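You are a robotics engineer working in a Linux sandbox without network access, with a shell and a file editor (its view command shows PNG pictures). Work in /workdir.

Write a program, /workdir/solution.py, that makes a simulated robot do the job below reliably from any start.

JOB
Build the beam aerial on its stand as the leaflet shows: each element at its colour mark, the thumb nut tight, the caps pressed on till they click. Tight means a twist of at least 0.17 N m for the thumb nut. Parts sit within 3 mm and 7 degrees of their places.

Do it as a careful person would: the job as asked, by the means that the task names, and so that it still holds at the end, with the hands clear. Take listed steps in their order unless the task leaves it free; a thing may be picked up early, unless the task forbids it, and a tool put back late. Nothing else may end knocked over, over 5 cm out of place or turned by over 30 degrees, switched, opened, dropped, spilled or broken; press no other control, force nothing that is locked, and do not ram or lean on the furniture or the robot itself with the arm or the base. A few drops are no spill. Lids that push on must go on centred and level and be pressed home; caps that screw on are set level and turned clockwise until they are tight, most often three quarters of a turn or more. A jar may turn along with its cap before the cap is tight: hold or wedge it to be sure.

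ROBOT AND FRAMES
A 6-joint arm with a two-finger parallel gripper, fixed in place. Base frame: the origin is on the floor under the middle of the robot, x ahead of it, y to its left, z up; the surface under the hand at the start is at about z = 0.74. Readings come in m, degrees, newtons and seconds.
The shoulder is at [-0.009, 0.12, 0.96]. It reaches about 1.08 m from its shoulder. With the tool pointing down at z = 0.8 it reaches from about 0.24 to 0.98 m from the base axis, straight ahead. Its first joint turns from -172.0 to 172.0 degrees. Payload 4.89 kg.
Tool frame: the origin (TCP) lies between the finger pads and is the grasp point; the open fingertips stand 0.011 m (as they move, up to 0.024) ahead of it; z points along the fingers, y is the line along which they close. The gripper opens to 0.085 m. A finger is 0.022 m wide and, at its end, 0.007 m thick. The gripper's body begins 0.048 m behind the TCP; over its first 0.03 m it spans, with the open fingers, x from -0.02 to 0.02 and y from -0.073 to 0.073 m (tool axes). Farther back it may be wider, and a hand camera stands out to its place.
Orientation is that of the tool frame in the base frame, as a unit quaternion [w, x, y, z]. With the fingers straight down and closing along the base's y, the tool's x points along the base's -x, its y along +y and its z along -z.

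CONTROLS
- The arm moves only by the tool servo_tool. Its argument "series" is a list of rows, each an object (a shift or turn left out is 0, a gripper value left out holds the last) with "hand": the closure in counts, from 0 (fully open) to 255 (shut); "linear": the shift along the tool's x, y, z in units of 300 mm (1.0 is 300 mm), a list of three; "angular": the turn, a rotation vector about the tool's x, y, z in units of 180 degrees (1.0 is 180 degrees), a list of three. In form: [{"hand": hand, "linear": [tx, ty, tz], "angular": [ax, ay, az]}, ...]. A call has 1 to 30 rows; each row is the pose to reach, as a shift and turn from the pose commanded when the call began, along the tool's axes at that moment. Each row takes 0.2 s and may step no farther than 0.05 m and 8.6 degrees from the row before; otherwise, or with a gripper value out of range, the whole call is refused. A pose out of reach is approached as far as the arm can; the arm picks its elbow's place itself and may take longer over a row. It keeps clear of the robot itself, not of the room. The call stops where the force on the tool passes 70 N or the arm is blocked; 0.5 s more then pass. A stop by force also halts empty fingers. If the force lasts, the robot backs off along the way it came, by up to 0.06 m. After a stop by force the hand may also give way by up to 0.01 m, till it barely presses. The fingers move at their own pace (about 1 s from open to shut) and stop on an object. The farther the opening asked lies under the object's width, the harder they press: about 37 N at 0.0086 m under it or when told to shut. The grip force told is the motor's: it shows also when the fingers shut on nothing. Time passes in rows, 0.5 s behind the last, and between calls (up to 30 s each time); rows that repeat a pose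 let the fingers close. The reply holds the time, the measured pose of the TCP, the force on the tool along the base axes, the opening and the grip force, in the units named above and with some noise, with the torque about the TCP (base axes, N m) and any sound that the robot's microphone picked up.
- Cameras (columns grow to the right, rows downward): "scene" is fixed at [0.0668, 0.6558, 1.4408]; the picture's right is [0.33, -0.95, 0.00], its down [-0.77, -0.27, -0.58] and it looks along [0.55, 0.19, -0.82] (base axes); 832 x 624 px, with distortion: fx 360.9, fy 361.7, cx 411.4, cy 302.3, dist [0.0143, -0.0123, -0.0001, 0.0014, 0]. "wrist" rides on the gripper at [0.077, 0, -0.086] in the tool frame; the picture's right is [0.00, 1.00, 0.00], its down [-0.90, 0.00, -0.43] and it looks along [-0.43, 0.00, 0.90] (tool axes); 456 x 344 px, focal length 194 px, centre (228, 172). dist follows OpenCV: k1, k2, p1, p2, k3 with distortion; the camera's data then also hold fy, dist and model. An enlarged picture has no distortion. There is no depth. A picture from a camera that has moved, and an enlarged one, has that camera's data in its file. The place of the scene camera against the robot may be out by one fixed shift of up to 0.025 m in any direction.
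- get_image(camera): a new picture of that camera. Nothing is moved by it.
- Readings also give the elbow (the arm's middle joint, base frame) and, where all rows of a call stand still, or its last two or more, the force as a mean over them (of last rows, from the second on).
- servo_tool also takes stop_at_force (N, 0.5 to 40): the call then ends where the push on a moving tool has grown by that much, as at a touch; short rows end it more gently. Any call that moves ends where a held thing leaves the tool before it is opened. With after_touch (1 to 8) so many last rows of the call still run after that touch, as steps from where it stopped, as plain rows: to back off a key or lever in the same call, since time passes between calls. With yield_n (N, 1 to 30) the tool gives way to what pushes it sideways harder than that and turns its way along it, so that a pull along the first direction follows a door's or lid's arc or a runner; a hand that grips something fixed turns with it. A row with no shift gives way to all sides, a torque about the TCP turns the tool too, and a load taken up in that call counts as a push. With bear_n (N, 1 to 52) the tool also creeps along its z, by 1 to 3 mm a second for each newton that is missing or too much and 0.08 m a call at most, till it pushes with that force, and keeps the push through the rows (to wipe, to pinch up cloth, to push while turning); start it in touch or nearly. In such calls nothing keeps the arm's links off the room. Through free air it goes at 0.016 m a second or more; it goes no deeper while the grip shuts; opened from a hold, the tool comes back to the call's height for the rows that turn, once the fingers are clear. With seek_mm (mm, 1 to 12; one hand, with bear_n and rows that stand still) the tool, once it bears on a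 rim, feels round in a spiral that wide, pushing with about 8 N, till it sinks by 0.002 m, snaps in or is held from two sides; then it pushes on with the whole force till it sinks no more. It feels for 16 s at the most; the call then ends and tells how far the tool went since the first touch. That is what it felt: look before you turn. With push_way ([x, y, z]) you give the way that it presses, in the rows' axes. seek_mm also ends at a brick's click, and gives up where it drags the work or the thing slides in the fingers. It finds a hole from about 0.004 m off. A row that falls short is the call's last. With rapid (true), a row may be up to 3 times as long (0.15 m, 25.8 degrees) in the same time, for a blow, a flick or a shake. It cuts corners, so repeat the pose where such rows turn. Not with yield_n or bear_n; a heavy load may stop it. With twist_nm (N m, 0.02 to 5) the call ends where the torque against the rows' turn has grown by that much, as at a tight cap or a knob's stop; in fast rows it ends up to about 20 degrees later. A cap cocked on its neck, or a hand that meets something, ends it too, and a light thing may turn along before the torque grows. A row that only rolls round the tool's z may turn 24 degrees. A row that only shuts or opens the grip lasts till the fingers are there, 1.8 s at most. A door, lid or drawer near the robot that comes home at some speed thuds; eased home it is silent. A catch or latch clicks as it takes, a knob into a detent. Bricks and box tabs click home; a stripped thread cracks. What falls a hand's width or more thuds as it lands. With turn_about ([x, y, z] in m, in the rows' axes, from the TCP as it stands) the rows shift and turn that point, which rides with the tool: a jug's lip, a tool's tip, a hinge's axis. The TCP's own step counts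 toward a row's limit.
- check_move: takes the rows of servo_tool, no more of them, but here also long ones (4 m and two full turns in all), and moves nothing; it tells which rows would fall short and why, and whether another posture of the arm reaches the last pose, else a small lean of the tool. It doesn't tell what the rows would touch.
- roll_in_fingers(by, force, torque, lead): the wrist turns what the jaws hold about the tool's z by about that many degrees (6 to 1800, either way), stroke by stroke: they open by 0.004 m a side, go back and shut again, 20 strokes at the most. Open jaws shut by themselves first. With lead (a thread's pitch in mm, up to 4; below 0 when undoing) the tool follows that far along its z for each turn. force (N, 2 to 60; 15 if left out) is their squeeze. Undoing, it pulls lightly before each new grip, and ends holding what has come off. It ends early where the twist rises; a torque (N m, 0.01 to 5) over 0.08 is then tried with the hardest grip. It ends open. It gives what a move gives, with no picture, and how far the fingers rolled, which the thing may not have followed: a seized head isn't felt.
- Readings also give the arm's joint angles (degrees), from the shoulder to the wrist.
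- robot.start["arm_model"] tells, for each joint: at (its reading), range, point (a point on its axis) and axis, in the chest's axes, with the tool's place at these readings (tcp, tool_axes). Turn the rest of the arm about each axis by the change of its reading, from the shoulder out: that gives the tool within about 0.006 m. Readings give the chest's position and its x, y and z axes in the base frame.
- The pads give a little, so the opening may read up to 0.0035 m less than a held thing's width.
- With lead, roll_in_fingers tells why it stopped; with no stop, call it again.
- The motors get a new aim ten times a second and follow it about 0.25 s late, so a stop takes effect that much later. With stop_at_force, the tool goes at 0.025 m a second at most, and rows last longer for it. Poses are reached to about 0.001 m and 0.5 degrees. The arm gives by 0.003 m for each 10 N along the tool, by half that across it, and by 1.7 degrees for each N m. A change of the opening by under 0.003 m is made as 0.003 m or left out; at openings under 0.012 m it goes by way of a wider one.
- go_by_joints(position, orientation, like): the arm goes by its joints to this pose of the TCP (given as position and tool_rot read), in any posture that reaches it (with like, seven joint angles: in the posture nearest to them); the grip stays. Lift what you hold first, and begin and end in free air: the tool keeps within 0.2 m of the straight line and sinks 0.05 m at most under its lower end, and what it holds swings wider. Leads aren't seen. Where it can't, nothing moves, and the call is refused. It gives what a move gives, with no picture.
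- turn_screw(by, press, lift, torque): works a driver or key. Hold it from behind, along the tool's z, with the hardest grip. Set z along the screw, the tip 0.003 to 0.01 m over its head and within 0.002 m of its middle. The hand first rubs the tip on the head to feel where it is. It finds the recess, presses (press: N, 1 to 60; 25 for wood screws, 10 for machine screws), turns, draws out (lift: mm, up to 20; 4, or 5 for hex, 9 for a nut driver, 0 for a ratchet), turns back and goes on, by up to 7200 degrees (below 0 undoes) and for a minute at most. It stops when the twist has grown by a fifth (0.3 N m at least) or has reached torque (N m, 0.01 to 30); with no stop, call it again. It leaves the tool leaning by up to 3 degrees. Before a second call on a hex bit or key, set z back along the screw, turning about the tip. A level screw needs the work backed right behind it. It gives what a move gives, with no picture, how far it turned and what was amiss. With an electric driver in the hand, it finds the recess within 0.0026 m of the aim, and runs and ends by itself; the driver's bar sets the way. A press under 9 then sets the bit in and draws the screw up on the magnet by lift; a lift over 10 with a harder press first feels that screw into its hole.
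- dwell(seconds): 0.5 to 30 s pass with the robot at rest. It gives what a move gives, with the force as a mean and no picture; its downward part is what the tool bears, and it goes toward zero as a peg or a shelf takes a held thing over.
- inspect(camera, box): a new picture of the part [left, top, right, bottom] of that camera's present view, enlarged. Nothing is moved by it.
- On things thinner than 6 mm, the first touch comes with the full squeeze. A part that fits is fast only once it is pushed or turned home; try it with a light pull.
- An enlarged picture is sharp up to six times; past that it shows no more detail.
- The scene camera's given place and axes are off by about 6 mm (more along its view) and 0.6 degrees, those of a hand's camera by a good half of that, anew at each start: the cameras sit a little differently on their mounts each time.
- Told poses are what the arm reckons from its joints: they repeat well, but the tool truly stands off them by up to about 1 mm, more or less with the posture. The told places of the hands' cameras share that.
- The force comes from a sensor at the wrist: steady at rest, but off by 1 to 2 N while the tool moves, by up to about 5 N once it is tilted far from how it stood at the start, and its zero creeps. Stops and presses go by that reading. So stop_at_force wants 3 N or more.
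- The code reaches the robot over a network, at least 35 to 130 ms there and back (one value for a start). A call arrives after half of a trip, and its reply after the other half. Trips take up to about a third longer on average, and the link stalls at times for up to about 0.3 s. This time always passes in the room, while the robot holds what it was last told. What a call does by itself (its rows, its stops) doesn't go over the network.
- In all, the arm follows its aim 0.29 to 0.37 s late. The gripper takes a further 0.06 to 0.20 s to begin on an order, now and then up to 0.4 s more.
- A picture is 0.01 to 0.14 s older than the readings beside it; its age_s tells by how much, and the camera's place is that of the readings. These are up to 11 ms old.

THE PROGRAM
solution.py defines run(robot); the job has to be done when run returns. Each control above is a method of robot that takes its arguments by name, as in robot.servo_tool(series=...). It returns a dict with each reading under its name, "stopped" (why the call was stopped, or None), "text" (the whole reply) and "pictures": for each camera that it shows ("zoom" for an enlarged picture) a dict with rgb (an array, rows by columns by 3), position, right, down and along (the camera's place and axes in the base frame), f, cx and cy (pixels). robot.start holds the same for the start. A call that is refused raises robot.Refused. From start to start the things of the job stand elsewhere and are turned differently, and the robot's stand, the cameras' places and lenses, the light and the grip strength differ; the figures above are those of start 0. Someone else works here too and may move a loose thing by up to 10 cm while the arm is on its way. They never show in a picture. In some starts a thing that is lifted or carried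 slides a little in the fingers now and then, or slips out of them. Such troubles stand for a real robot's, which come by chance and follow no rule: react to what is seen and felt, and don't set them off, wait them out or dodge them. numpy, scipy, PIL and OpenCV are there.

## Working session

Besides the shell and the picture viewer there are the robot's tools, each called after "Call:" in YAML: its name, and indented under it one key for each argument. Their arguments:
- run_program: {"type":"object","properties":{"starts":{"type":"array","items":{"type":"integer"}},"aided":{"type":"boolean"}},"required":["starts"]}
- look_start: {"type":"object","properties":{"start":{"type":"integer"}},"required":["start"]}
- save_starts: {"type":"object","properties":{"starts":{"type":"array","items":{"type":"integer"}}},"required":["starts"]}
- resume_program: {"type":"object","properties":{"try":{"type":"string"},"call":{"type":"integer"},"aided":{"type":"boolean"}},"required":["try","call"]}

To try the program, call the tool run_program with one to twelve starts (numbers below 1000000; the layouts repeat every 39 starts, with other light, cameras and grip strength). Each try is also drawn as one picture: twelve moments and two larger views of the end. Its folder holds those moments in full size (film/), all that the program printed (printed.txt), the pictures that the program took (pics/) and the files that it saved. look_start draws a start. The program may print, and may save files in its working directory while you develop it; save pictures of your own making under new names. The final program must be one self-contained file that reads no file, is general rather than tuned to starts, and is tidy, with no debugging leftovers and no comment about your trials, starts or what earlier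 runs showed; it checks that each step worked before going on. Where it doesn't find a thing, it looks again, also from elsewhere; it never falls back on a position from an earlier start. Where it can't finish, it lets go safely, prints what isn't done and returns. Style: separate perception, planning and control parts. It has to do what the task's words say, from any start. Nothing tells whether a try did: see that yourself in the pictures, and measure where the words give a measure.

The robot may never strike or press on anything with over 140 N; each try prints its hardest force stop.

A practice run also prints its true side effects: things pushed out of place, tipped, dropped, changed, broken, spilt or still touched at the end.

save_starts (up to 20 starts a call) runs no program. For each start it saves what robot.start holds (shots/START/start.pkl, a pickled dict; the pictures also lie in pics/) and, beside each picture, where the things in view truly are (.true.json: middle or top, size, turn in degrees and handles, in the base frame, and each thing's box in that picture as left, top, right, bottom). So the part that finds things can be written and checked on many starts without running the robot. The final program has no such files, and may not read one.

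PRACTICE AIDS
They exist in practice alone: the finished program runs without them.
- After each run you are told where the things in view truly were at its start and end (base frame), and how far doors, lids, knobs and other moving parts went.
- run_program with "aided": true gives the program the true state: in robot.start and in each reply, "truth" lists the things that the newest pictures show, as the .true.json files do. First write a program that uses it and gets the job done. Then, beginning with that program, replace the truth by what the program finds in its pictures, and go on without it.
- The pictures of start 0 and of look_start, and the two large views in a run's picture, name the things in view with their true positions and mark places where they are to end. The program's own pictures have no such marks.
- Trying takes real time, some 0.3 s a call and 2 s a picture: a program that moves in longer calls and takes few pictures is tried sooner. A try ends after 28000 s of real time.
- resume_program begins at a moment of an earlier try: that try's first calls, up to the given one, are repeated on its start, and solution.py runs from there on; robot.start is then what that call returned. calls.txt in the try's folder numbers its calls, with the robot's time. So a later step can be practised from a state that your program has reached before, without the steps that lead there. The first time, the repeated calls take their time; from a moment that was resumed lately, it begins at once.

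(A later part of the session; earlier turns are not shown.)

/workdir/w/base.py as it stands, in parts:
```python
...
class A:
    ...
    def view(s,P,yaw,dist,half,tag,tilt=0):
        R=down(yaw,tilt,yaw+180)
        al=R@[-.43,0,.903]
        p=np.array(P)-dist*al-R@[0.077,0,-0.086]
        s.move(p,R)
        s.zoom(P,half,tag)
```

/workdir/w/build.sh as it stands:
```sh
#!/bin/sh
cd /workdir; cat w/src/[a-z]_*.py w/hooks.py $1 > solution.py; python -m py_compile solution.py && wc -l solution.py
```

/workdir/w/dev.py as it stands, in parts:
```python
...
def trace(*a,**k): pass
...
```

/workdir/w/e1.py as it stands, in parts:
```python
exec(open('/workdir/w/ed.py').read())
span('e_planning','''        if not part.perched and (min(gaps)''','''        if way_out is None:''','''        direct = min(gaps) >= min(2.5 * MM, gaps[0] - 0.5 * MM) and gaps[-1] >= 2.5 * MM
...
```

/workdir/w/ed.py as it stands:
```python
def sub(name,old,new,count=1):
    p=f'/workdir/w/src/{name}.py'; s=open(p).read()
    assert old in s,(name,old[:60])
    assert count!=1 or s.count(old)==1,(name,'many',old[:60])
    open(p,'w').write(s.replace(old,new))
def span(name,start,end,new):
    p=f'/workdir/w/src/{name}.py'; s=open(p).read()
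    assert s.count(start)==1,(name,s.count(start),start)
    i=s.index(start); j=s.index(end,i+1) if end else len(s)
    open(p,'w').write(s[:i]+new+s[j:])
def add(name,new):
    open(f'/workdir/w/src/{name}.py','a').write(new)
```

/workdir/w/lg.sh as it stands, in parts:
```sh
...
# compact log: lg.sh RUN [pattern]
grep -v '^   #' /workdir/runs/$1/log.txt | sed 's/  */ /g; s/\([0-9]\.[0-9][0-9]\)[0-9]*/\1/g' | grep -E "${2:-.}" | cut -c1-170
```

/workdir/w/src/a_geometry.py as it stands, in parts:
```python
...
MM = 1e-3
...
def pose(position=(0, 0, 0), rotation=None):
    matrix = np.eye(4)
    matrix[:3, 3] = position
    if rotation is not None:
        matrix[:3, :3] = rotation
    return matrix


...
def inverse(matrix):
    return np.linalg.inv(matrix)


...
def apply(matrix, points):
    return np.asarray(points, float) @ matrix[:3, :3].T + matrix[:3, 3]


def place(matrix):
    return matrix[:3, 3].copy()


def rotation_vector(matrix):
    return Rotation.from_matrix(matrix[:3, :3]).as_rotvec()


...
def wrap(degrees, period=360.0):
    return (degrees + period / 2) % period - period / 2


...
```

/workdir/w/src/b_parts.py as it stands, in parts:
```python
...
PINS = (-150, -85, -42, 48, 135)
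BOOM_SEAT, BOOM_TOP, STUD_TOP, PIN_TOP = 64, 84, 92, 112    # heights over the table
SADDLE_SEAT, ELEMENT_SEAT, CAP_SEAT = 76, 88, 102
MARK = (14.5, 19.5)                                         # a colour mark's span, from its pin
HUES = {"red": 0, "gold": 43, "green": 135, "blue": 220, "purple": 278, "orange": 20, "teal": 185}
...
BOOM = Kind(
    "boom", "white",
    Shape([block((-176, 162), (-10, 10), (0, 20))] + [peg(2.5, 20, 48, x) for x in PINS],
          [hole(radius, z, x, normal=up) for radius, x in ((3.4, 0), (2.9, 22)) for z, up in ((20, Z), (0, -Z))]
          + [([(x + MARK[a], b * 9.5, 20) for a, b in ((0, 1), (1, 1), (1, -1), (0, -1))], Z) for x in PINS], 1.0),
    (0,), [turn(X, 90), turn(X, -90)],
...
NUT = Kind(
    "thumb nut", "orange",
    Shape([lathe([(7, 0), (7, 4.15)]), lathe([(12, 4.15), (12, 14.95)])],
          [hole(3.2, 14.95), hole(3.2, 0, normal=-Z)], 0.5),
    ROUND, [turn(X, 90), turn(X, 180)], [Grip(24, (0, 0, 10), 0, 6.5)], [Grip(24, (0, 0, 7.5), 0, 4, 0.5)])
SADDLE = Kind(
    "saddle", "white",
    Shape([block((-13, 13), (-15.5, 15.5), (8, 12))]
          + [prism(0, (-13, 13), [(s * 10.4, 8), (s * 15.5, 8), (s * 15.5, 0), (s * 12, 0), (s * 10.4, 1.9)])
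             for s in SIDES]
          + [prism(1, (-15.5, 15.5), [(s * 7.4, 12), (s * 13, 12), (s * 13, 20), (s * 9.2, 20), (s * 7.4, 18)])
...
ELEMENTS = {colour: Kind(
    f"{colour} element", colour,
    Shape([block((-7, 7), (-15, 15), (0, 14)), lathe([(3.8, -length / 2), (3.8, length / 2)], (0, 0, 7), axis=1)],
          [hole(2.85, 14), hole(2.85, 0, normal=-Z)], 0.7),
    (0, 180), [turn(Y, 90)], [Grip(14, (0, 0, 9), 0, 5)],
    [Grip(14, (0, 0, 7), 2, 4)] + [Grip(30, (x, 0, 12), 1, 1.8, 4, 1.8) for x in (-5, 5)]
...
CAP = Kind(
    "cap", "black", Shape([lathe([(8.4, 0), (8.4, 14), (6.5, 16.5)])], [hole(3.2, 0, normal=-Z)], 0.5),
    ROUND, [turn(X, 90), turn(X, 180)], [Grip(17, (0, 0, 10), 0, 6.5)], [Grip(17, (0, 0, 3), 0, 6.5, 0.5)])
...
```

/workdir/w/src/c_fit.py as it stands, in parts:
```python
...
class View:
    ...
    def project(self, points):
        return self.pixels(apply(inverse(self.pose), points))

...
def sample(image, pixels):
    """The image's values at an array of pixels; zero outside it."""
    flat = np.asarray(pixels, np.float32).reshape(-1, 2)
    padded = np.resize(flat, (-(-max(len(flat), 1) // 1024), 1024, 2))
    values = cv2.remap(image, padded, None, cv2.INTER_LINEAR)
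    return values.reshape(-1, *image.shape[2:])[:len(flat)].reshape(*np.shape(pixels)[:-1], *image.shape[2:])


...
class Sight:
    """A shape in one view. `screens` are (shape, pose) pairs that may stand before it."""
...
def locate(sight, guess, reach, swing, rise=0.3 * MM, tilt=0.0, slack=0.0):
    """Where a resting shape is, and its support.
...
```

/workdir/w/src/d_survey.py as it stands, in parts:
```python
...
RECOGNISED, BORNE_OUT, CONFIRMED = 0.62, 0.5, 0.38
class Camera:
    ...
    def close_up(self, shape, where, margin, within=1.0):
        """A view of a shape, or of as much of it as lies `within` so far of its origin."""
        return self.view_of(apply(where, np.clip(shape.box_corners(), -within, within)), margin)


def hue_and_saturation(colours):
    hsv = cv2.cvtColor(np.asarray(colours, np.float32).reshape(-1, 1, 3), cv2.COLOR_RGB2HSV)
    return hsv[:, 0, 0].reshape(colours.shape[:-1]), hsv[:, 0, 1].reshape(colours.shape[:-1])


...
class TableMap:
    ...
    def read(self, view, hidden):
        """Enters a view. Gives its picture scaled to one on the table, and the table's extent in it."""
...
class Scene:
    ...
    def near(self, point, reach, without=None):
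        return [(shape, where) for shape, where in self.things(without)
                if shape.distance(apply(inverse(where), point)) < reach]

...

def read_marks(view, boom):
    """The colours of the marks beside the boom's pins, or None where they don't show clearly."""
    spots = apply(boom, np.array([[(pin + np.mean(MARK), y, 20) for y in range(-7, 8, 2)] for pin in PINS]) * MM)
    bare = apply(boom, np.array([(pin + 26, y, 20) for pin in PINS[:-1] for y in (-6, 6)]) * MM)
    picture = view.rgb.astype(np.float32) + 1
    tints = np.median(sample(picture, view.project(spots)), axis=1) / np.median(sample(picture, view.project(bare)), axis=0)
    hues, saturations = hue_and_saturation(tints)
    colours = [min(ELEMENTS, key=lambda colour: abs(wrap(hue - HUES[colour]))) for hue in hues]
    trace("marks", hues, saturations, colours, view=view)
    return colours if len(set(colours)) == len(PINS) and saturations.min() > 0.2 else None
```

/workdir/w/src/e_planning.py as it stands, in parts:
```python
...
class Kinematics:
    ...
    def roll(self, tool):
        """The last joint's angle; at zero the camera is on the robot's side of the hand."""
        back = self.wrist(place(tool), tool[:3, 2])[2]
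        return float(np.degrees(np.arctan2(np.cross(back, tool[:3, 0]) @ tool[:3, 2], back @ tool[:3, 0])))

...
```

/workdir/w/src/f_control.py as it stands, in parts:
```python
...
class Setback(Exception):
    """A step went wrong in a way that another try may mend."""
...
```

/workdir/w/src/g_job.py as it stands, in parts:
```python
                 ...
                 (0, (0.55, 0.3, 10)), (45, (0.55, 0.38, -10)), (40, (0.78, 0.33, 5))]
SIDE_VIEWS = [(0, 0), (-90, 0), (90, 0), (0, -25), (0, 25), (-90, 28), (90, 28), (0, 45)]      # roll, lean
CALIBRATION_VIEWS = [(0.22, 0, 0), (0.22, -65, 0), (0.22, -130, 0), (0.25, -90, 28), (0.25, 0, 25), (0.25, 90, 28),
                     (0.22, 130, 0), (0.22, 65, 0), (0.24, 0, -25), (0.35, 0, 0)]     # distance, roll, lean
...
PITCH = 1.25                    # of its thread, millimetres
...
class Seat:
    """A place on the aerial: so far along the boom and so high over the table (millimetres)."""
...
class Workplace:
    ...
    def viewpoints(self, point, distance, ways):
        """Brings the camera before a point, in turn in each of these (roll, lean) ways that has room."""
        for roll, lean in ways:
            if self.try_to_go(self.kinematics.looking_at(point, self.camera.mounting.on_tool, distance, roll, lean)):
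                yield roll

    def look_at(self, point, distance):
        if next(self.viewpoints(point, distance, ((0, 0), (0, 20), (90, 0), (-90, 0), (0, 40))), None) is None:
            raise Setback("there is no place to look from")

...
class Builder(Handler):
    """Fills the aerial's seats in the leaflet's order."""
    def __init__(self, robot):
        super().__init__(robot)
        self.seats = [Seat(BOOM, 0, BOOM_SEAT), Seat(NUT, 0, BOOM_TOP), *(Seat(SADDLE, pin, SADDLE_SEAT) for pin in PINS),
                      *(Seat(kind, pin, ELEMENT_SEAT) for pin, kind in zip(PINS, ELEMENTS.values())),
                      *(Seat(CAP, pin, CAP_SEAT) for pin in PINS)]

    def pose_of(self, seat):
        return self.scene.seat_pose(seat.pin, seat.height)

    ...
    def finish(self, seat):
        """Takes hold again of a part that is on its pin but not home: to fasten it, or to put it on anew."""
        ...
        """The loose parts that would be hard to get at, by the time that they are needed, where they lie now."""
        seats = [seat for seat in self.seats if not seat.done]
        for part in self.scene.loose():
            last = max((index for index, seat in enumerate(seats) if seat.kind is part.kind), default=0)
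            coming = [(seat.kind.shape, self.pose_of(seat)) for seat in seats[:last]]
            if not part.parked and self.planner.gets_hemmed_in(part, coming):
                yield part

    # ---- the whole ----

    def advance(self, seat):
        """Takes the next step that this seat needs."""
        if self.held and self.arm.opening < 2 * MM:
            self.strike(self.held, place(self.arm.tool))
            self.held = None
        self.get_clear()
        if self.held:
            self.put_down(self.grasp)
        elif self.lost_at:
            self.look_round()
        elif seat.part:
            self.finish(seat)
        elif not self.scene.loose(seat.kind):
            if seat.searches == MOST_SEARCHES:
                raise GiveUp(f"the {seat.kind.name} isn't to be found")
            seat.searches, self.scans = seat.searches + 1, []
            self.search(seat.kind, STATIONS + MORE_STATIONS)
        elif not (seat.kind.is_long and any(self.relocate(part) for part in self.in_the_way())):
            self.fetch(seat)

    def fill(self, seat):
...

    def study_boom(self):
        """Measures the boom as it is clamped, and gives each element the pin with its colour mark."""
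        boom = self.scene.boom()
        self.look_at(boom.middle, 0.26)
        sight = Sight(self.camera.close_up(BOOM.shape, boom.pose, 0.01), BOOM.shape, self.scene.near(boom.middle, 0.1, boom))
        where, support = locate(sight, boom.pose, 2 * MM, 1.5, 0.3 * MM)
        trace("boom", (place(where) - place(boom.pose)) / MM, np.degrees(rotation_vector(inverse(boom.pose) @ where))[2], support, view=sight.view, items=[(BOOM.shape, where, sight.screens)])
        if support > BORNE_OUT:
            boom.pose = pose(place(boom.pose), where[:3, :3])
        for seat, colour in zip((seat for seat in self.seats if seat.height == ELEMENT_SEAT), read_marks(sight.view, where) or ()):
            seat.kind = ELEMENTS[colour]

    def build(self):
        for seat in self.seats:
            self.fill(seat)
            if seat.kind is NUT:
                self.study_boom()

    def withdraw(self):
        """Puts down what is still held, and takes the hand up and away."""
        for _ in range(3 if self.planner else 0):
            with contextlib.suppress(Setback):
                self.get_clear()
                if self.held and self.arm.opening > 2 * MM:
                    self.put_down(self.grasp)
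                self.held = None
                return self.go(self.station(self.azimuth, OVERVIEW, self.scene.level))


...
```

```bash
cd /workdir; grep -h "^marks" runs/02[456]*/log.txt | cut -c1-200 | awk '{$1=$1};1' | head -40; grep -h "^boom " runs/02[56]*/log.txt | head -30
```

```text
marks [ 2.3925 41.2252 132.0276 221.9035 270.345 ] [0.6188 0.622 0.5048 0.5726 0.474 ] ['red', 'gold', 'green', 'blue', 'purple'] <t051>
marks [ 2.6759 41.442 131.9311 222.3669 268.545 ] [0.6367 0.6349 0.5103 0.585 0.4957] ['red', 'gold', 'green', 'blue', 'purple'] <t043>
marks [ 2.0496 41.5233 134.2254 222.4019 269.2754] [0.6196 0.6371 0.5253 0.5898 0.4915] ['red', 'gold', 'green', 'blue', 'purple'] <t046>
marks [ 2.3937 41.0119 134.2684 221.7369 269.6584] [0.624 0.6264 0.5444 0.5953 0.4916] ['red', 'gold', 'green', 'blue', 'purple'] <t042>
marks [ 2.5562 41.6711 131.7555 221.8697 268.4826] [0.6262 0.6396 0.5119 0.5907 0.4934] ['red', 'gold', 'green', 'blue', 'purple'] <t045>
marks [ 2.6837 41.5708 131.2175 221.8114 269.6707] [0.6197 0.6421 0.4912 0.5836 0.4678] ['red', 'gold', 'green', 'blue', 'purple'] <t048>
marks [ 2.3909 40.7921 130.1754 222.2021 269.491 ] [0.5885 0.5879 0.4632 0.5341 0.4462] ['red', 'gold', 'green', 'blue', 'purple'] <t040>
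marks [ 2.1334 40.7656 131.2204 221.7672 270.4045] [0.6074 0.5871 0.4881 0.5454 0.4507] ['red', 'gold', 'green', 'blue', 'purple'] <t048>
marks [ 2.2889 41.7978 132.246 221.2189 270.1858] [0.6125 0.6219 0.5297 0.5676 0.4687] ['red', 'gold', 'green', 'blue', 'purple'] <t039>
marks [ 2.9219 42.2579 131.8015 220.9203 269.9783] [0.6098 0.6327 0.5176 0.574 0.4774] ['red', 'gold', 'green', 'blue', 'purple'] <t052>
marks [ 2.9428 42.2643 131.311 221.1515 270.2757] [0.622 0.6222 0.5191 0.5895 0.4781] ['red', 'gold', 'green', 'blue', 'purple'] <t044>
marks [ 2.5513 41.6923 132.6135 220.5453 270.2628] [0.6117 0.6399 0.5155 0.5765 0.4783] ['red', 'gold', 'green', 'blue', 'purple'] <t045>
marks [ 1.8869 40.9036 130.9295 222.1574 268.568 ] [0.593 0.5957 0.4768 0.5678 0.4678] ['red', 'gold', 'green', 'blue', 'purple'] <t047>
marks [ 2.6015 41.512 129.9954 222.2066 268.9902] [0.6122 0.6207 0.4573 0.5732 0.4709] ['red', 'gold', 'green', 'blue', 'purple'] <t045>
marks [ 2.6029 41.9566 132.2948 221.264 268.9482] [0.608 0.6229 0.5205 0.5914 0.4705] ['red', 'gold', 'green', 'blue', 'purple'] <t047>
marks [ 2.1597 41.7507 131.6938 221.7157 269.2042] [0.6087 0.6189 0.5091 0.5671 0.4571] ['red', 'gold', 'green', 'blue', 'purple'] <t045>
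marks [ 2.7312 41.7032 130.5181 222.4017 270.46 ] [0.6093 0.6259 0.483 0.5546 0.4619] ['red', 'gold', 'green', 'blue', 'purple'] <t046>
marks [ 2.5051 41.8572 131.6436 220.8918 269.7752] [0.6108 0.6006 0.477 0.548 0.4453] ['red', 'gold', 'green', 'blue', 'purple'] <t047>
marks [ 2.3064 41.3641 131.2278 222.3293 268.0733] [0.6156 0.6153 0.471 0.5636 0.4771] ['red', 'gold', 'green', 'blue', 'purple'] <t039>
marks [ 1.729 41.2746 132.4121 224.2954 267.5646] [0.591 0.6009 0.4973 0.5545 0.4638] ['red', 'gold', 'green', 'blue', 'purple'] <t045>
marks [ 2.2981 40.8446 131.9282 221.4797 270.186 ] [0.6322 0.6335 0.5031 0.5779 0.4935] ['red', 'gold', 'green', 'blue', 'purple'] <t046>
marks [ 2.7604 41.3017 130.5156 221.9073 268.9084] [0.6229 0.6063 0.495 0.5642 0.4722] ['red', 'gold', 'green', 'blue', 'purple'] <t050>
marks [ 2.2454 41.9964 132.081 221.0529 270.4038] [0.6159 0.6271 0.5017 0.5749 0.4836] ['red', 'gold', 'green', 'blue', 'purple'] <t056>
marks [ 2.73 41.4376 130.4279 222.0747 269.8286] [0.6442 0.6228 0.5012 0.5741 0.4784] ['red', 'gold', 'green', 'blue', 'purple'] <t048>
marks [ 2.7161 42.089 131.3064 220.9091 268.9579] [0.6177 0.6358 0.5014 0.5777 0.4779] ['red', 'gold', 'green', 'blue', 'purple'] <t046>
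marks [ 2.4277 41.6955 132.0434 223.5879 267.7813] [0.621 0.6129 0.516 0.5723 0.4911] ['red', 'gold', 'green', 'blue', 'purple'] <t044>
marks [ 2.6356 41.8994 130.918 221.3739 269.845 ] [0.595 0.6003 0.4595 0.5425 0.4562] ['red', 'gold', 'green', 'blue', 'purple'] <t050>
marks [ 2.768 40.7362 128.6513 222.8805 270.0673] [0.5873 0.563 0.412 0.5379 0.462 ] ['red', 'gold', 'green', 'blue', 'purple'] <t047>
marks [ 1.717 42.3528 131.6734 220.8193 269.9572] [0.6289 0.6225 0.4979 0.583 0.4992] ['red', 'gold', 'green', 'blue', 'purple'] <t051>
marks [ 2.5411 41.9413 130.6653 221.7314 270.0352] [0.5834 0.59 0.4573 0.5378 0.4444] ['red', 'gold', 'green', 'blue', 'purple'] <t043>
marks [ 3.0895 41.6216 131.017 222.3742 268.4926] [0.6288 0.6246 0.4919 0.5847 0.4745] ['red', 'gold', 'green', 'blue', 'purple'] <t049>
marks [ 2.2663 41.542 132.5565 221.3555 268.9633] [0.6049 0.6102 0.4962 0.5673 0.463 ] ['red', 'gold', 'green', 'blue', 'purple'] <t053>
marks [ 2.3681 42.1048 131.4892 221.7128 270.8135] [0.6188 0.6285 0.4998 0.5728 0.4779] ['red', 'gold', 'green', 'blue', 'purple'] <t044>
boom [-0.4118  0.0766  0.0268] -0.074 0.821 <t044>
boom [ 0.6123 -0.0863  0.0296] -0.101 0.808 <t046>
boom [ 0.1052 -0.2187  0.0256] -0.218 0.816 <t044>
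boom [0.1674 0.0333 0.0328] 0.197 0.813 <t046>
boom [ 0.4764 -0.1712  0.0188] 0.212 0.821 <t044>
boom [ 0.4435 -0.4946  0.0124] -0.297 0.826 <t045>
boom [0.0857 0.1172 0.0072] -0.064 0.789 <t046>
boom [0.4633 0.2356 0.0206] -0.121 0.763 <t038>
boom [-0.1222  0.2115  0.0203] 0.094 0.809 <t044>
boom [ 0.465  -0.24    0.0418] 0.194 0.842 <t045>
boom [0.0714 0.2396 0.0154] 0.018 0.834 <t049>
boom [ 0.4229 -0.3075  0.0332] -0.059 0.846 <t055>
boom [0.0345 0.3562 0.0358] 0.375 0.828 <t047>
boom [-0.3482 -0.0784 -0.0032] -0.144 0.808 <t045>
boom [0.2475 0.138  0.0332] -0.233 0.834 <t043>
boom [ 0.3416 -0.2156  0.021 ] 0.152 0.808 <t049>
boom [ 0.5007 -0.2144  0.0307] 0.333 0.766 <t046>
boom [-0.305   0.6559  0.025 ] -0.084 0.852 <t050>
boom [0.2481 0.213  0.0286] -0.068 0.793 <t042>
boom [ 0.2788 -0.5579  0.0275] 0.276 0.822 <t048>
boom [ 0.3737 -0.3633  0.0134] 0.349 0.824 <t052>
boom [0.2437 0.131  0.0366] -0.153 0.812 <t043>
```

```bash
cd /workdir; cp -r w/src w/src_old3; cat > /tmp/e.py <<'EOF'
exec(open('/workdir/w/ed.py').read())
span('d_survey','def read_marks(view, boom):',None,'''def read_marks(view, boom):
    """The colours of the marks beside the boom's pins, or None where they don't show clearly."""
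    marks = np.array([[(pin + np.mean(MARK), y, 20) for y in range(-7, 8, 2)] for pin in PINS]) * MM
    bare = np.array([(pin + 26, y, 20) for pin in PINS[:-1] for y in (-6, 6)]) * MM
    picture = view.rgb.astype(np.float32) + 1
    marked, white = (np.median(sample(picture, view.project(apply(boom, spots))), axis=-2) for spots in (marks, bare))
    hues, saturations = hue_and_saturation(marked / white)
    colours = [min(ELEMENTS, key=lambda colour: abs(wrap(hue - HUES[colour]))) for hue in hues]
    trace("marks", hues, saturations, colours, view=view)
    return colours if len(set(colours)) == len(PINS) and saturations.min() > 0.2 else None


def measure_boom(camera, scene):
    """The pose of the clamped boom and the colours of its marks; None for those where it doesn't show clearly."""
    boom = scene.boom()
    sight = Sight(camera.close_up(BOOM.shape, boom.pose, 0.01), BOOM.shape, scene.near(boom.middle, 0.1, boom))
    where, support = locate(sight, boom.pose, 2 * MM, 1.5, 0.3 * MM)
    trace("boom", (place(where) - place(boom.pose)) / MM, np.degrees(rotation_vector(inverse(boom.pose) @ where))[2], support, view=sight.view, items=[(BOOM.shape, where, sight.screens)])
    return where, read_marks(sight.view, where) if support > BORNE_OUT else None
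''')
span('g_job','    def study_boom(self):','    def withdraw(self):','''    def build(self):
        for seat in self.seats:
            self.fill(seat)

''')
sub('g_job','''    # ---- the whole ----

''','''    # ---- the whole ----

    def study_boom(self):
        """Measures the boom as it is clamped, and gives each element the pin with its colour mark."""
        boom = self.scene.boom()
        for _ in self.viewpoints(boom.middle, 0.26, TOP_VIEWS):
            where, self.marks = measure_boom(self.camera, self.scene)
            if self.marks:
                boom.pose = pose(place(boom.pose), where[:3, :3])
                for seat, colour in zip((seat for seat in self.seats if seat.height == ELEMENT_SEAT), self.marks):
                    seat.kind = ELEMENTS[colour]
                return
        raise Setback("the marks on the boom don't show")

''')
sub('g_job','''        elif seat.part:
            self.finish(seat)
''','''        elif seat.part:
            self.finish(seat)
        elif seat.kind is SADDLE and not self.marks:
            self.study_boom()
''')
sub('g_job','''        self.seats = [Seat(BOOM, 0, BOOM_SEAT), Seat(NUT, 0, BOOM_TOP), *(Seat(SADDLE, pin, SADDLE_SEAT) for pin in PINS),
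                      *(Seat(kind, pin, ELEMENT_SEAT) for pin, kind in zip(PINS, ELEMENTS.values())),
                      *(Seat(CAP, pin, CAP_SEAT) for pin in PINS)]
''','''        self.seats = [Seat(BOOM, 0, BOOM_SEAT), Seat(NUT, 0, BOOM_TOP),
                      *(Seat(SADDLE, pin, SADDLE_SEAT) for pin in PINS),
                      *(Seat(kind, pin, ELEMENT_SEAT) for pin, kind in zip(PINS, ELEMENTS.values())),
                      *(Seat(CAP, pin, CAP_SEAT) for pin in PINS)]
        self.marks = None       # the colours beside the pins, once they have been read
''')
sub('g_job','''SIDE_VIEWS = [(0, 0), (-90, 0), (90, 0), (0, -25), (0, 25), (-90, 28), (90, 28), (0, 45)]      # roll, lean
''','''TOP_VIEWS = [(0, 0), (0, 20), (90, 0), (-90, 0), (0, 40)]                                      # roll, lean
SIDE_VIEWS = [(0, 0), (-90, 0), (90, 0), (0, -25), (0, 25), (-90, 28), (90, 28), (0, 45)]
''')
sub('g_job','''self.viewpoints(point, distance, ((0, 0), (0, 20), (90, 0), (-90, 0), (0, 40))), None)''','''self.viewpoints(point, distance, TOP_VIEWS), None)''')
EOF
python /tmp/e.py
cat > w/exp_finish.py <<'EOF'
# dev test of Builder.finish: a weak first press, an unfinished nut, and parts reported as not home once
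PRESSES = (3, 26, 36)
_tighten = Builder.tighten; _seen = {}
def _tighten_once(self, tool):
    if "nut" not in _seen:
        _seen["nut"] = 1; self.arm.roll(by=400, force=25, torque=0.32, lead=PITCH); return False
    return _tighten(self, tool)
Builder.tighten = _tighten_once
_inspect = Builder.inspect
def _inspect_twice(self, seat, where):
    out = _inspect(self, seat, where)
    if seat.kind is BOOM or (seat.kind is not CAP and seat.pin in (-85, 48)):
        _seen[id(seat)] = _seen.get(id(seat), 0) + 1
        if _seen[id(seat)] <= 2: seat.done = False; trace("FAKE not home", seat)
    return out
Builder.inspect = _inspect_twice
EOF
sh w/build.sh w/exp_finish.py; awk 'length>120 && !/trace\(/ {print FILENAME": "FNR": "length}' w/src/*.py
```

```text
2273 solution.py
w/src/c_fit.py: 276: 127
w/src/d_survey.py: 328: 121
w/src/d_survey.py: 359: 124
w/src/d_survey.py: 381: 127
w/src/d_survey.py: 397: 121
w/src/e_planning.py: 223: 125
w/src/e_planning.py: 262: 125
w/src/e_planning.py: 404: 129
w/src/g_job.py: 73: 123
w/src/g_job.py: 121: 122
w/src/g_job.py: 308: 121
w/src/g_job.py: 332: 122
w/src/g_job.py: 413: 144
```

Call:
run_program:
  starts: [8,9,10]
  aided: true

```text
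start 8: the program ran to its end; ended at 1290 s after 678 calls; force stops 0; side effects: none; picture: runs/027_start8/film.png
truly, at the start (base frame, m): aerial boom middle [0.403, 0.372, 0.764], turned 129.0 degrees; element saddle middle [0.581, 0.34, 0.75], turned -43.0 degrees; red element middle [0.264, 0.697, 0.747], turned -39.0 degrees; element saddle middle [0.588, 0.251, 0.75], turned -9.0 degrees; gold element middle [0.238, 0.873, 0.747], turned 0.0 degrees; element saddle middle [0.757, 0.14, 0.75], turned 143.0 degrees; green element middle [0.388, 0.587, 0.747], turned -16.0 degrees; element saddle middle [0.64, 0.159, 0.75], turned 135.0 degrees; blue element middle [0.137, 0.749, 0.747], turned -101.0 degrees; element saddle middle [0.787, 0.012, 0.75], turned -34.0 degrees; purple element middle [0.323, 0.666, 0.747], turned -65.0 degrees; thumb nut middle [0.461, 0.216, 0.747], turned 33.0 degrees; keeper cap middle [0.813, 0.372, 0.748], turned -178.0 degrees; keeper cap middle [0.656, 0.24, 0.748], turned 26.0 degrees; keeper cap middle [0.703, 0.256, 0.748], turned 88.0 degrees; keeper cap middle [0.896, 0.413, 0.748], turned 140.0 degrees
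truly, at the end (base frame, m): aerial boom middle [0.487, 0.454, 0.828], turned -45.0 degrees; element saddle middle [0.432, 0.51, 0.826], turned -46.0 degrees; red element middle [0.386, 0.555, 0.835], turned -45.0 degrees; element saddle middle [0.386, 0.555, 0.826], turned -45.0 degrees; gold element middle [0.431, 0.509, 0.835], turned -46.0 degrees; element saddle middle [0.526, 0.415, 0.826], turned 134.0 degrees; green element middle [0.462, 0.479, 0.835], turned -45.0 degrees; element saddle middle [0.462, 0.479, 0.826], turned 135.0 degrees; blue element middle [0.526, 0.415, 0.835], turned -45.0 degrees; element saddle middle [0.587, 0.354, 0.826], turned -45.0 degrees; purple element middle [0.588, 0.353, 0.835], turned -45.0 degrees; thumb nut middle [0.491, 0.449, 0.831], turned 95.0 degrees; keeper cap middle [0.462, 0.479, 0.851], turned -180.0 degrees; keeper cap middle [0.386, 0.555, 0.851], turned 25.0 degrees; keeper cap middle [0.432, 0.509, 0.851], turned 89.0 degrees; keeper cap middle [0.587, 0.354, 0.851], turned 124.0 degrees
thumb nut: the thumb nut isn't where it was; trying again
gold element on pin 2: the fingers didn't get round the gold element; trying again
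blue element on pin 4: the fingers didn't get round the blue element; trying again
The aerial is built.

start 9: the program ran to its end; ended at 1328 s after 664 calls; force stops 0; side effects: none; picture: runs/027_start9/film.png
truly, at the start (base frame, m): aerial boom middle [0.249, 0.469, 0.764], turned -44.0 degrees; element saddle middle [0.459, 0.616, 0.75], turned -70.0 degrees; red element middle [0.129, 0.82, 0.747], turned -41.0 degrees; element saddle middle [0.28, 0.542, 0.75], turned 76.0 degrees; gold element middle [0.082, 0.919, 0.747], turned 136.0 degrees; element saddle middle [0.742, 0.4, 0.75], turned -105.0 degrees; green element middle [0.285, 0.738, 0.747], turned -58.0 degrees; element saddle middle [0.512, 0.465, 0.75], turned -44.0 degrees; blue element middle [0.087, 0.868, 0.747], turned -49.0 degrees; element saddle middle [0.523, 0.172, 0.75], turned -103.0 degrees; purple element middle [0.143, 0.738, 0.747], turned -51.0 degrees; thumb nut middle [0.414, 0.504, 0.747], turned -20.0 degrees; keeper cap middle [0.398, 0.427, 0.748], turned -112.0 degrees; keeper cap middle [0.646, 0.481, 0.748], turned 73.0 degrees; keeper cap middle [0.578, 0.508, 0.748], turned 117.0 degrees; keeper cap middle [0.517, 0.384, 0.748], turned -114.0 degrees
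truly, at the end (base frame, m): aerial boom middle [0.345, 0.596, 0.828], turned -45.0 degrees; element saddle middle [0.289, 0.651, 0.826], turned -44.0 degrees; red element middle [0.243, 0.696, 0.835], turned -45.0 degrees; element saddle middle [0.243, 0.696, 0.826], turned 135.0 degrees; gold element middle [0.289, 0.651, 0.835], turned 136.0 degrees; element saddle middle [0.384, 0.558, 0.826], turned -44.0 degrees; green element middle [0.32, 0.621, 0.835], turned 136.0 degrees; element saddle middle [0.32, 0.621, 0.826], turned -44.0 degrees; blue element middle [0.384, 0.557, 0.835], turned -44.0 degrees; element saddle middle [0.446, 0.496, 0.826], turned -44.0 degrees; purple element middle [0.445, 0.496, 0.835], turned -44.0 degrees; thumb nut middle [0.35, 0.591, 0.831], turned -119.0 degrees; keeper cap middle [0.32, 0.62, 0.851], turned -110.0 degrees; keeper cap middle [0.446, 0.496, 0.851], turned 99.0 degrees; keeper cap middle [0.243, 0.696, 0.851], turned 133.0 degrees; keeper cap middle [0.289, 0.65, 0.852], turned -113.0 degrees
boom: the part slipped out of the fingers; trying again
boom: the part slipped out of the fingers; trying again
blue element on pin 4: the fingers didn't get round the blue element; trying again
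cap on pin 5: the fingers didn't get round the cap; trying again
The aerial is built.

start 10: the program ran to its end; ended at 1349 s after 668 calls; force stops 0; side effects: none; picture: runs/027_start10/film.png
truly, at the start (base frame, m): aerial boom middle [0.373, 0.486, 0.764], turned -48.0 degrees; element saddle middle [0.621, 0.312, 0.75], turned -131.0 degrees; red element middle [0.234, 0.766, 0.747], turned -43.0 degrees; element saddle middle [0.805, 0.216, 0.75], turned -44.0 degrees; gold element middle [0.193, 0.949, 0.747], turned -59.0 degrees; element saddle middle [0.895, 0.331, 0.75], turned 28.0 degrees; green element middle [0.37, 0.662, 0.747], turned -24.0 degrees; element saddle middle [0.521, 0.475, 0.75], turned 69.0 degrees; blue element middle [0.116, 0.74, 0.747], turned -40.0 degrees; element saddle middle [0.556, 0.57, 0.75], turned -143.0 degrees; purple element middle [0.312, 0.736, 0.747], turned -50.0 degrees; thumb nut middle [0.512, 0.294, 0.747], turned -40.0 degrees; keeper cap middle [0.627, 0.503, 0.748], turned -70.0 degrees; keeper cap middle [0.633, 0.444, 0.748], turned 145.0 degrees; keeper cap middle [0.767, 0.492, 0.748], turned 66.0 degrees; keeper cap middle [0.661, 0.352, 0.748], turned 28.0 degrees
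truly, at the end (base frame, m): aerial boom middle [0.451, 0.561, 0.828], turned -45.0 degrees; element saddle middle [0.396, 0.617, 0.826], turned -45.0 degrees; red element middle [0.35, 0.662, 0.835], turned -45.0 degrees; element saddle middle [0.49, 0.522, 0.826], turned 135.0 degrees; gold element middle [0.395, 0.616, 0.835], turned -45.0 degrees; element saddle middle [0.552, 0.46, 0.826], turned -45.0 degrees; green element middle [0.427, 0.586, 0.835], turned -45.0 degrees; element saddle middle [0.426, 0.585, 0.826], turned 135.0 degrees; blue element middle [0.491, 0.522, 0.835], turned -45.0 degrees; element saddle middle [0.35, 0.662, 0.826], turned -45.0 degrees; purple element middle [0.552, 0.46, 0.835], turned -45.0 degrees; thumb nut middle [0.456, 0.555, 0.831], turned -169.0 degrees; keeper cap middle [0.551, 0.46, 0.851], turned -106.0 degrees; keeper cap middle [0.35, 0.662, 0.851], turned 63.0 degrees; keeper cap middle [0.426, 0.585, 0.851], turned 66.0 degrees; keeper cap middle [0.396, 0.616, 0.851], turned 11.0 degrees
blue element on pin 4: the fingers didn't get round the blue element; trying again
The aerial is built.
```

```bash
cd /workdir; for s in 8 9; do grep -n -B7 -A6 "didn't get round" runs/027_start$s/log.txt | sed 's/  */ /g' | cut -c1-260; echo =====; done
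```

```text
222- #411 t=887.4 servo_tool 3 {} h=182 p=[0.4315, 0.5099, 0.8612] f=[-0.2, -0.5, 1.1] tq=[0.04, -0.03, 0.02] op=0.024 g=0.1 
223-on pin gold element [-0.0634 0.0611 -0.8558] 0.283 0.923 <t109>
224-FAKE not home gold element on pin 2
225-seat [ 0.1906 -0.2789 -0.1322] 0.007 0.810 <t110>
226-on pin gold element [-0.1423 0.1387 -1.095 ] 0.286 0.945 <t111>
227-FAKE not home gold element on pin 2
228- #419 t=897.2 servo_tool 13 {'stop_at_force': 6} h= p=[0.4312, 0.5102, 0.8595] f=[-0.4, 0.6, 1.8] tq=[-0.14, -0.07, 0.01] op=0.024 g=0.0 stopped in row 13: the force on the tool changed by as much as was asked; the commanded pose now lies on the row's line
229:SETBACK gold element on pin 2 the fingers didn't get round the gold element <s1>
230-seat [ 0.1905 -0.3776 -0.0575] -0.023 0.799 <t112>
231-on pin gold element [-0.0904 0.1807 -0.8654] 0.416 0.970 <t113>
232-grasp green element 14 3.013 True False [ 0. 0. -1.] 60.069
233-look green element [-0.0828 -0.0511 0.0066] 1 0.820 <t114>
234- #427 t=910.9 servo_tool 13 {'stop_at_force': 6} h= p=[0.6719, 0.5107, 0.7675] f=[0.1, -0.2, 0.7] tq=[0.02, 0.02, 0.0] op=0.024 g=0.0 
235- #428 t=912.6 servo_tool 3 {} h=255 p=[0.6719, 0.5107, 0.7675] f=[0.1, -0.5, 1.0] tq=[0.05, 0.01, 0.0] op=0.014 g=32.8 
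--
252- #466 t=974.4 servo_tool 3 {} h=182 p=[0.5256, 0.4154, 0.8612] f=[-0.4, 0.1, 0.4] tq=[-0.05, -0.06, -0.01] op=0.024 g=0.1 
253-on pin blue element [ 0.2998 -0.2771 -0.6919] 0.131 0.948 <t123>
254-FAKE not home blue element on pin 4
255-seat [-0.405 -0.3055 -0.0835] -0.129 0.904 <t124>
256-on pin blue element [ 0.3593 -0.2554 -0.6046] 0.148 0.939 <t125>
257-FAKE not home blue element on pin 4
258- #474 t=984.1 servo_tool 13 {'stop_at_force': 6} h= p=[0.5251, 0.4153, 0.8594] f=[0.4, 0.0, 1.0] tq=[-0.03, 0.03, 0.0] op=0.024 g=0.2 stopped in row 13: the force on the tool changed by as much as was asked; the commanded pose now lies on the row's line, a
259:SETBACK blue element on pin 4 the fingers didn't get round the blue element <s2>
260-seat [-0.5313 -0.2572 -0.0942] -0.106 0.843 <t126>
261-on pin blue element [ 0.2949 -0.2705 -0.5988] 0.238 0.959 <t127>
262-grasp purple element 14 2.922 True False [-0. 0. -1.] 32.926
263-look purple element [ 0.0773 -1.0064 -0.0054] 1 0.883 <t128>
264- #484 t=1000.3 servo_tool 13 {'stop_at_force': 6} h= p=[0.3217, 0.6664, 0.7686] f=[-0.3, -0.3, 0.2] tq=[0.02, -0.04, 0.01] op=0.024 g=0.0 
265- #485 t=1002.0 servo_tool 3 {} h=255 p=[0.3217, 0.6664, 0.7686] f=[0.2, -0.4, 0.4] tq=[0.03, 0.02, 0.01] op=0.014 g=32.6 
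=====
279- #481 t=1041.0 servo_tool 3 {} h=182 p=[0.3832, 0.5574, 0.8604] f=[-0.1, -0.4, 0.2] tq=[0.04, -0.02, 0.03] op=0.025 g=0.1 
280-on pin blue element [ 0.0895 -0.0043 -0.8468] 0.230 0.935 <t127>
281-FAKE not home blue element on pin 4
282-seat [-0.0417 0.3138 -0.1073] -0.107 0.787 <t128>
283-on pin blue element [-0.0974 0.1073 -0.4919] 0.265 0.907 <t129>
284-FAKE not home blue element on pin 4
285- #488 t=1049.6 servo_tool 13 {'stop_at_force': 6} h= p=[0.3838, 0.5568, 0.8591] f=[-0.2, 0.0, 1.3] tq=[-0.03, -0.05, 0.02] op=0.025 g=0.1 stopped in row 13: the force on the tool changed by as much as was asked; the commanded pose now lies on the row's lin
286:SETBACK blue element on pin 4 the fingers didn't get round the blue element <s2>
287-seat [-0.0551 0.3165 -0.1247] -0.074 0.823 <t130>
288-on pin blue element [-0.1296 0.1191 -0.8696] 0.269 0.941 <t131>
289-grasp purple element 14 2.083 True False [-0. 0. -1.] 34.455
290-look purple element [1.2776 0.5583 0.0053] 1 0.900 <t132>
291- #497 t=1064.8 servo_tool 13 {'stop_at_force': 6} h= p=[0.1436, 0.7378, 0.7683] f=[-0.5, -0.1, 0.6] tq=[0.0, -0.07, 0.03] op=0.025 g=0.1 
292- #498 t=1066.7 servo_tool 3 {} h=255 p=[0.1436, 0.7378, 0.7683] f=[-0.4, -0.3, 0.6] tq=[0.03, -0.07, 0.02] op=0.0141 g=43.7 
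--
361- #619 t=1253.8 servo_tool 3 {} h=173 p=[0.3838, 0.557, 0.8702] f=[0.1, -0.2, 0.7] tq=[0.03, -0.01, 0.02] op=0.0275 g=0.0 heard: snap
362-on pin cap [-0.0554 -0.1146 1.6188] 0.003 0.657 <t162>
363-grasp cap 17 0.106 True False [ 0. -0. -1.] -15.822
364-look cap [-0.6243 -0.127 0.0184] 1 0.570 <t163>
365- #626 t=1266.6 servo_tool 13 {'stop_at_force': 6} h= p=[0.6463, 0.4812, 0.7672] f=[-0.2, 0.0, 0.5] tq=[-0.01, -0.04, 0.03] op=0.0275 g=0.0 
366- #627 t=1268.5 servo_tool 3 {} h=255 p=[0.6463, 0.4812, 0.7672] f=[-0.3, -0.2, 0.6] tq=[0.03, -0.05, 0.03] op=0.0 g=35.6 
367- #628 t=1270.4 servo_tool 3 {} h=173 p=[0.6463, 0.4812, 0.7672] f=[-0.2, 0.0, 0.4] tq=[-0.01, -0.04, 0.03] op=0.0269 g=0.0 
368:SETBACK cap on pin 5 the fingers didn't get round the cap <s3>
369- #631 t=1277.2 servo_tool 3 {} h=1 p=[0.5777, 0.4456, 0.9812] f=[0.2, -0.1, 0.2] tq=[0.02, 0.0, 0.02] op=0.0848 g=0.0 
370-recognise cap [0.579 0.4953 0.7396] 1 0.710 <t164>
371-scan <t165>
372- #634 t=1280.4 servo_tool 3 {} h=173 p=[0.5777, 0.4456, 0.9812] f=[0.3, -0.1, 0.4] tq=[0.02, 0.03, 0.02] op=0.0272 g=0.1 
373-grasp cap 17 0.083 True False [ 0. -0. -1.] 2.898
374-look cap [0.5981 0.3354 0.0158] 1 0.574 <t166>
=====
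```

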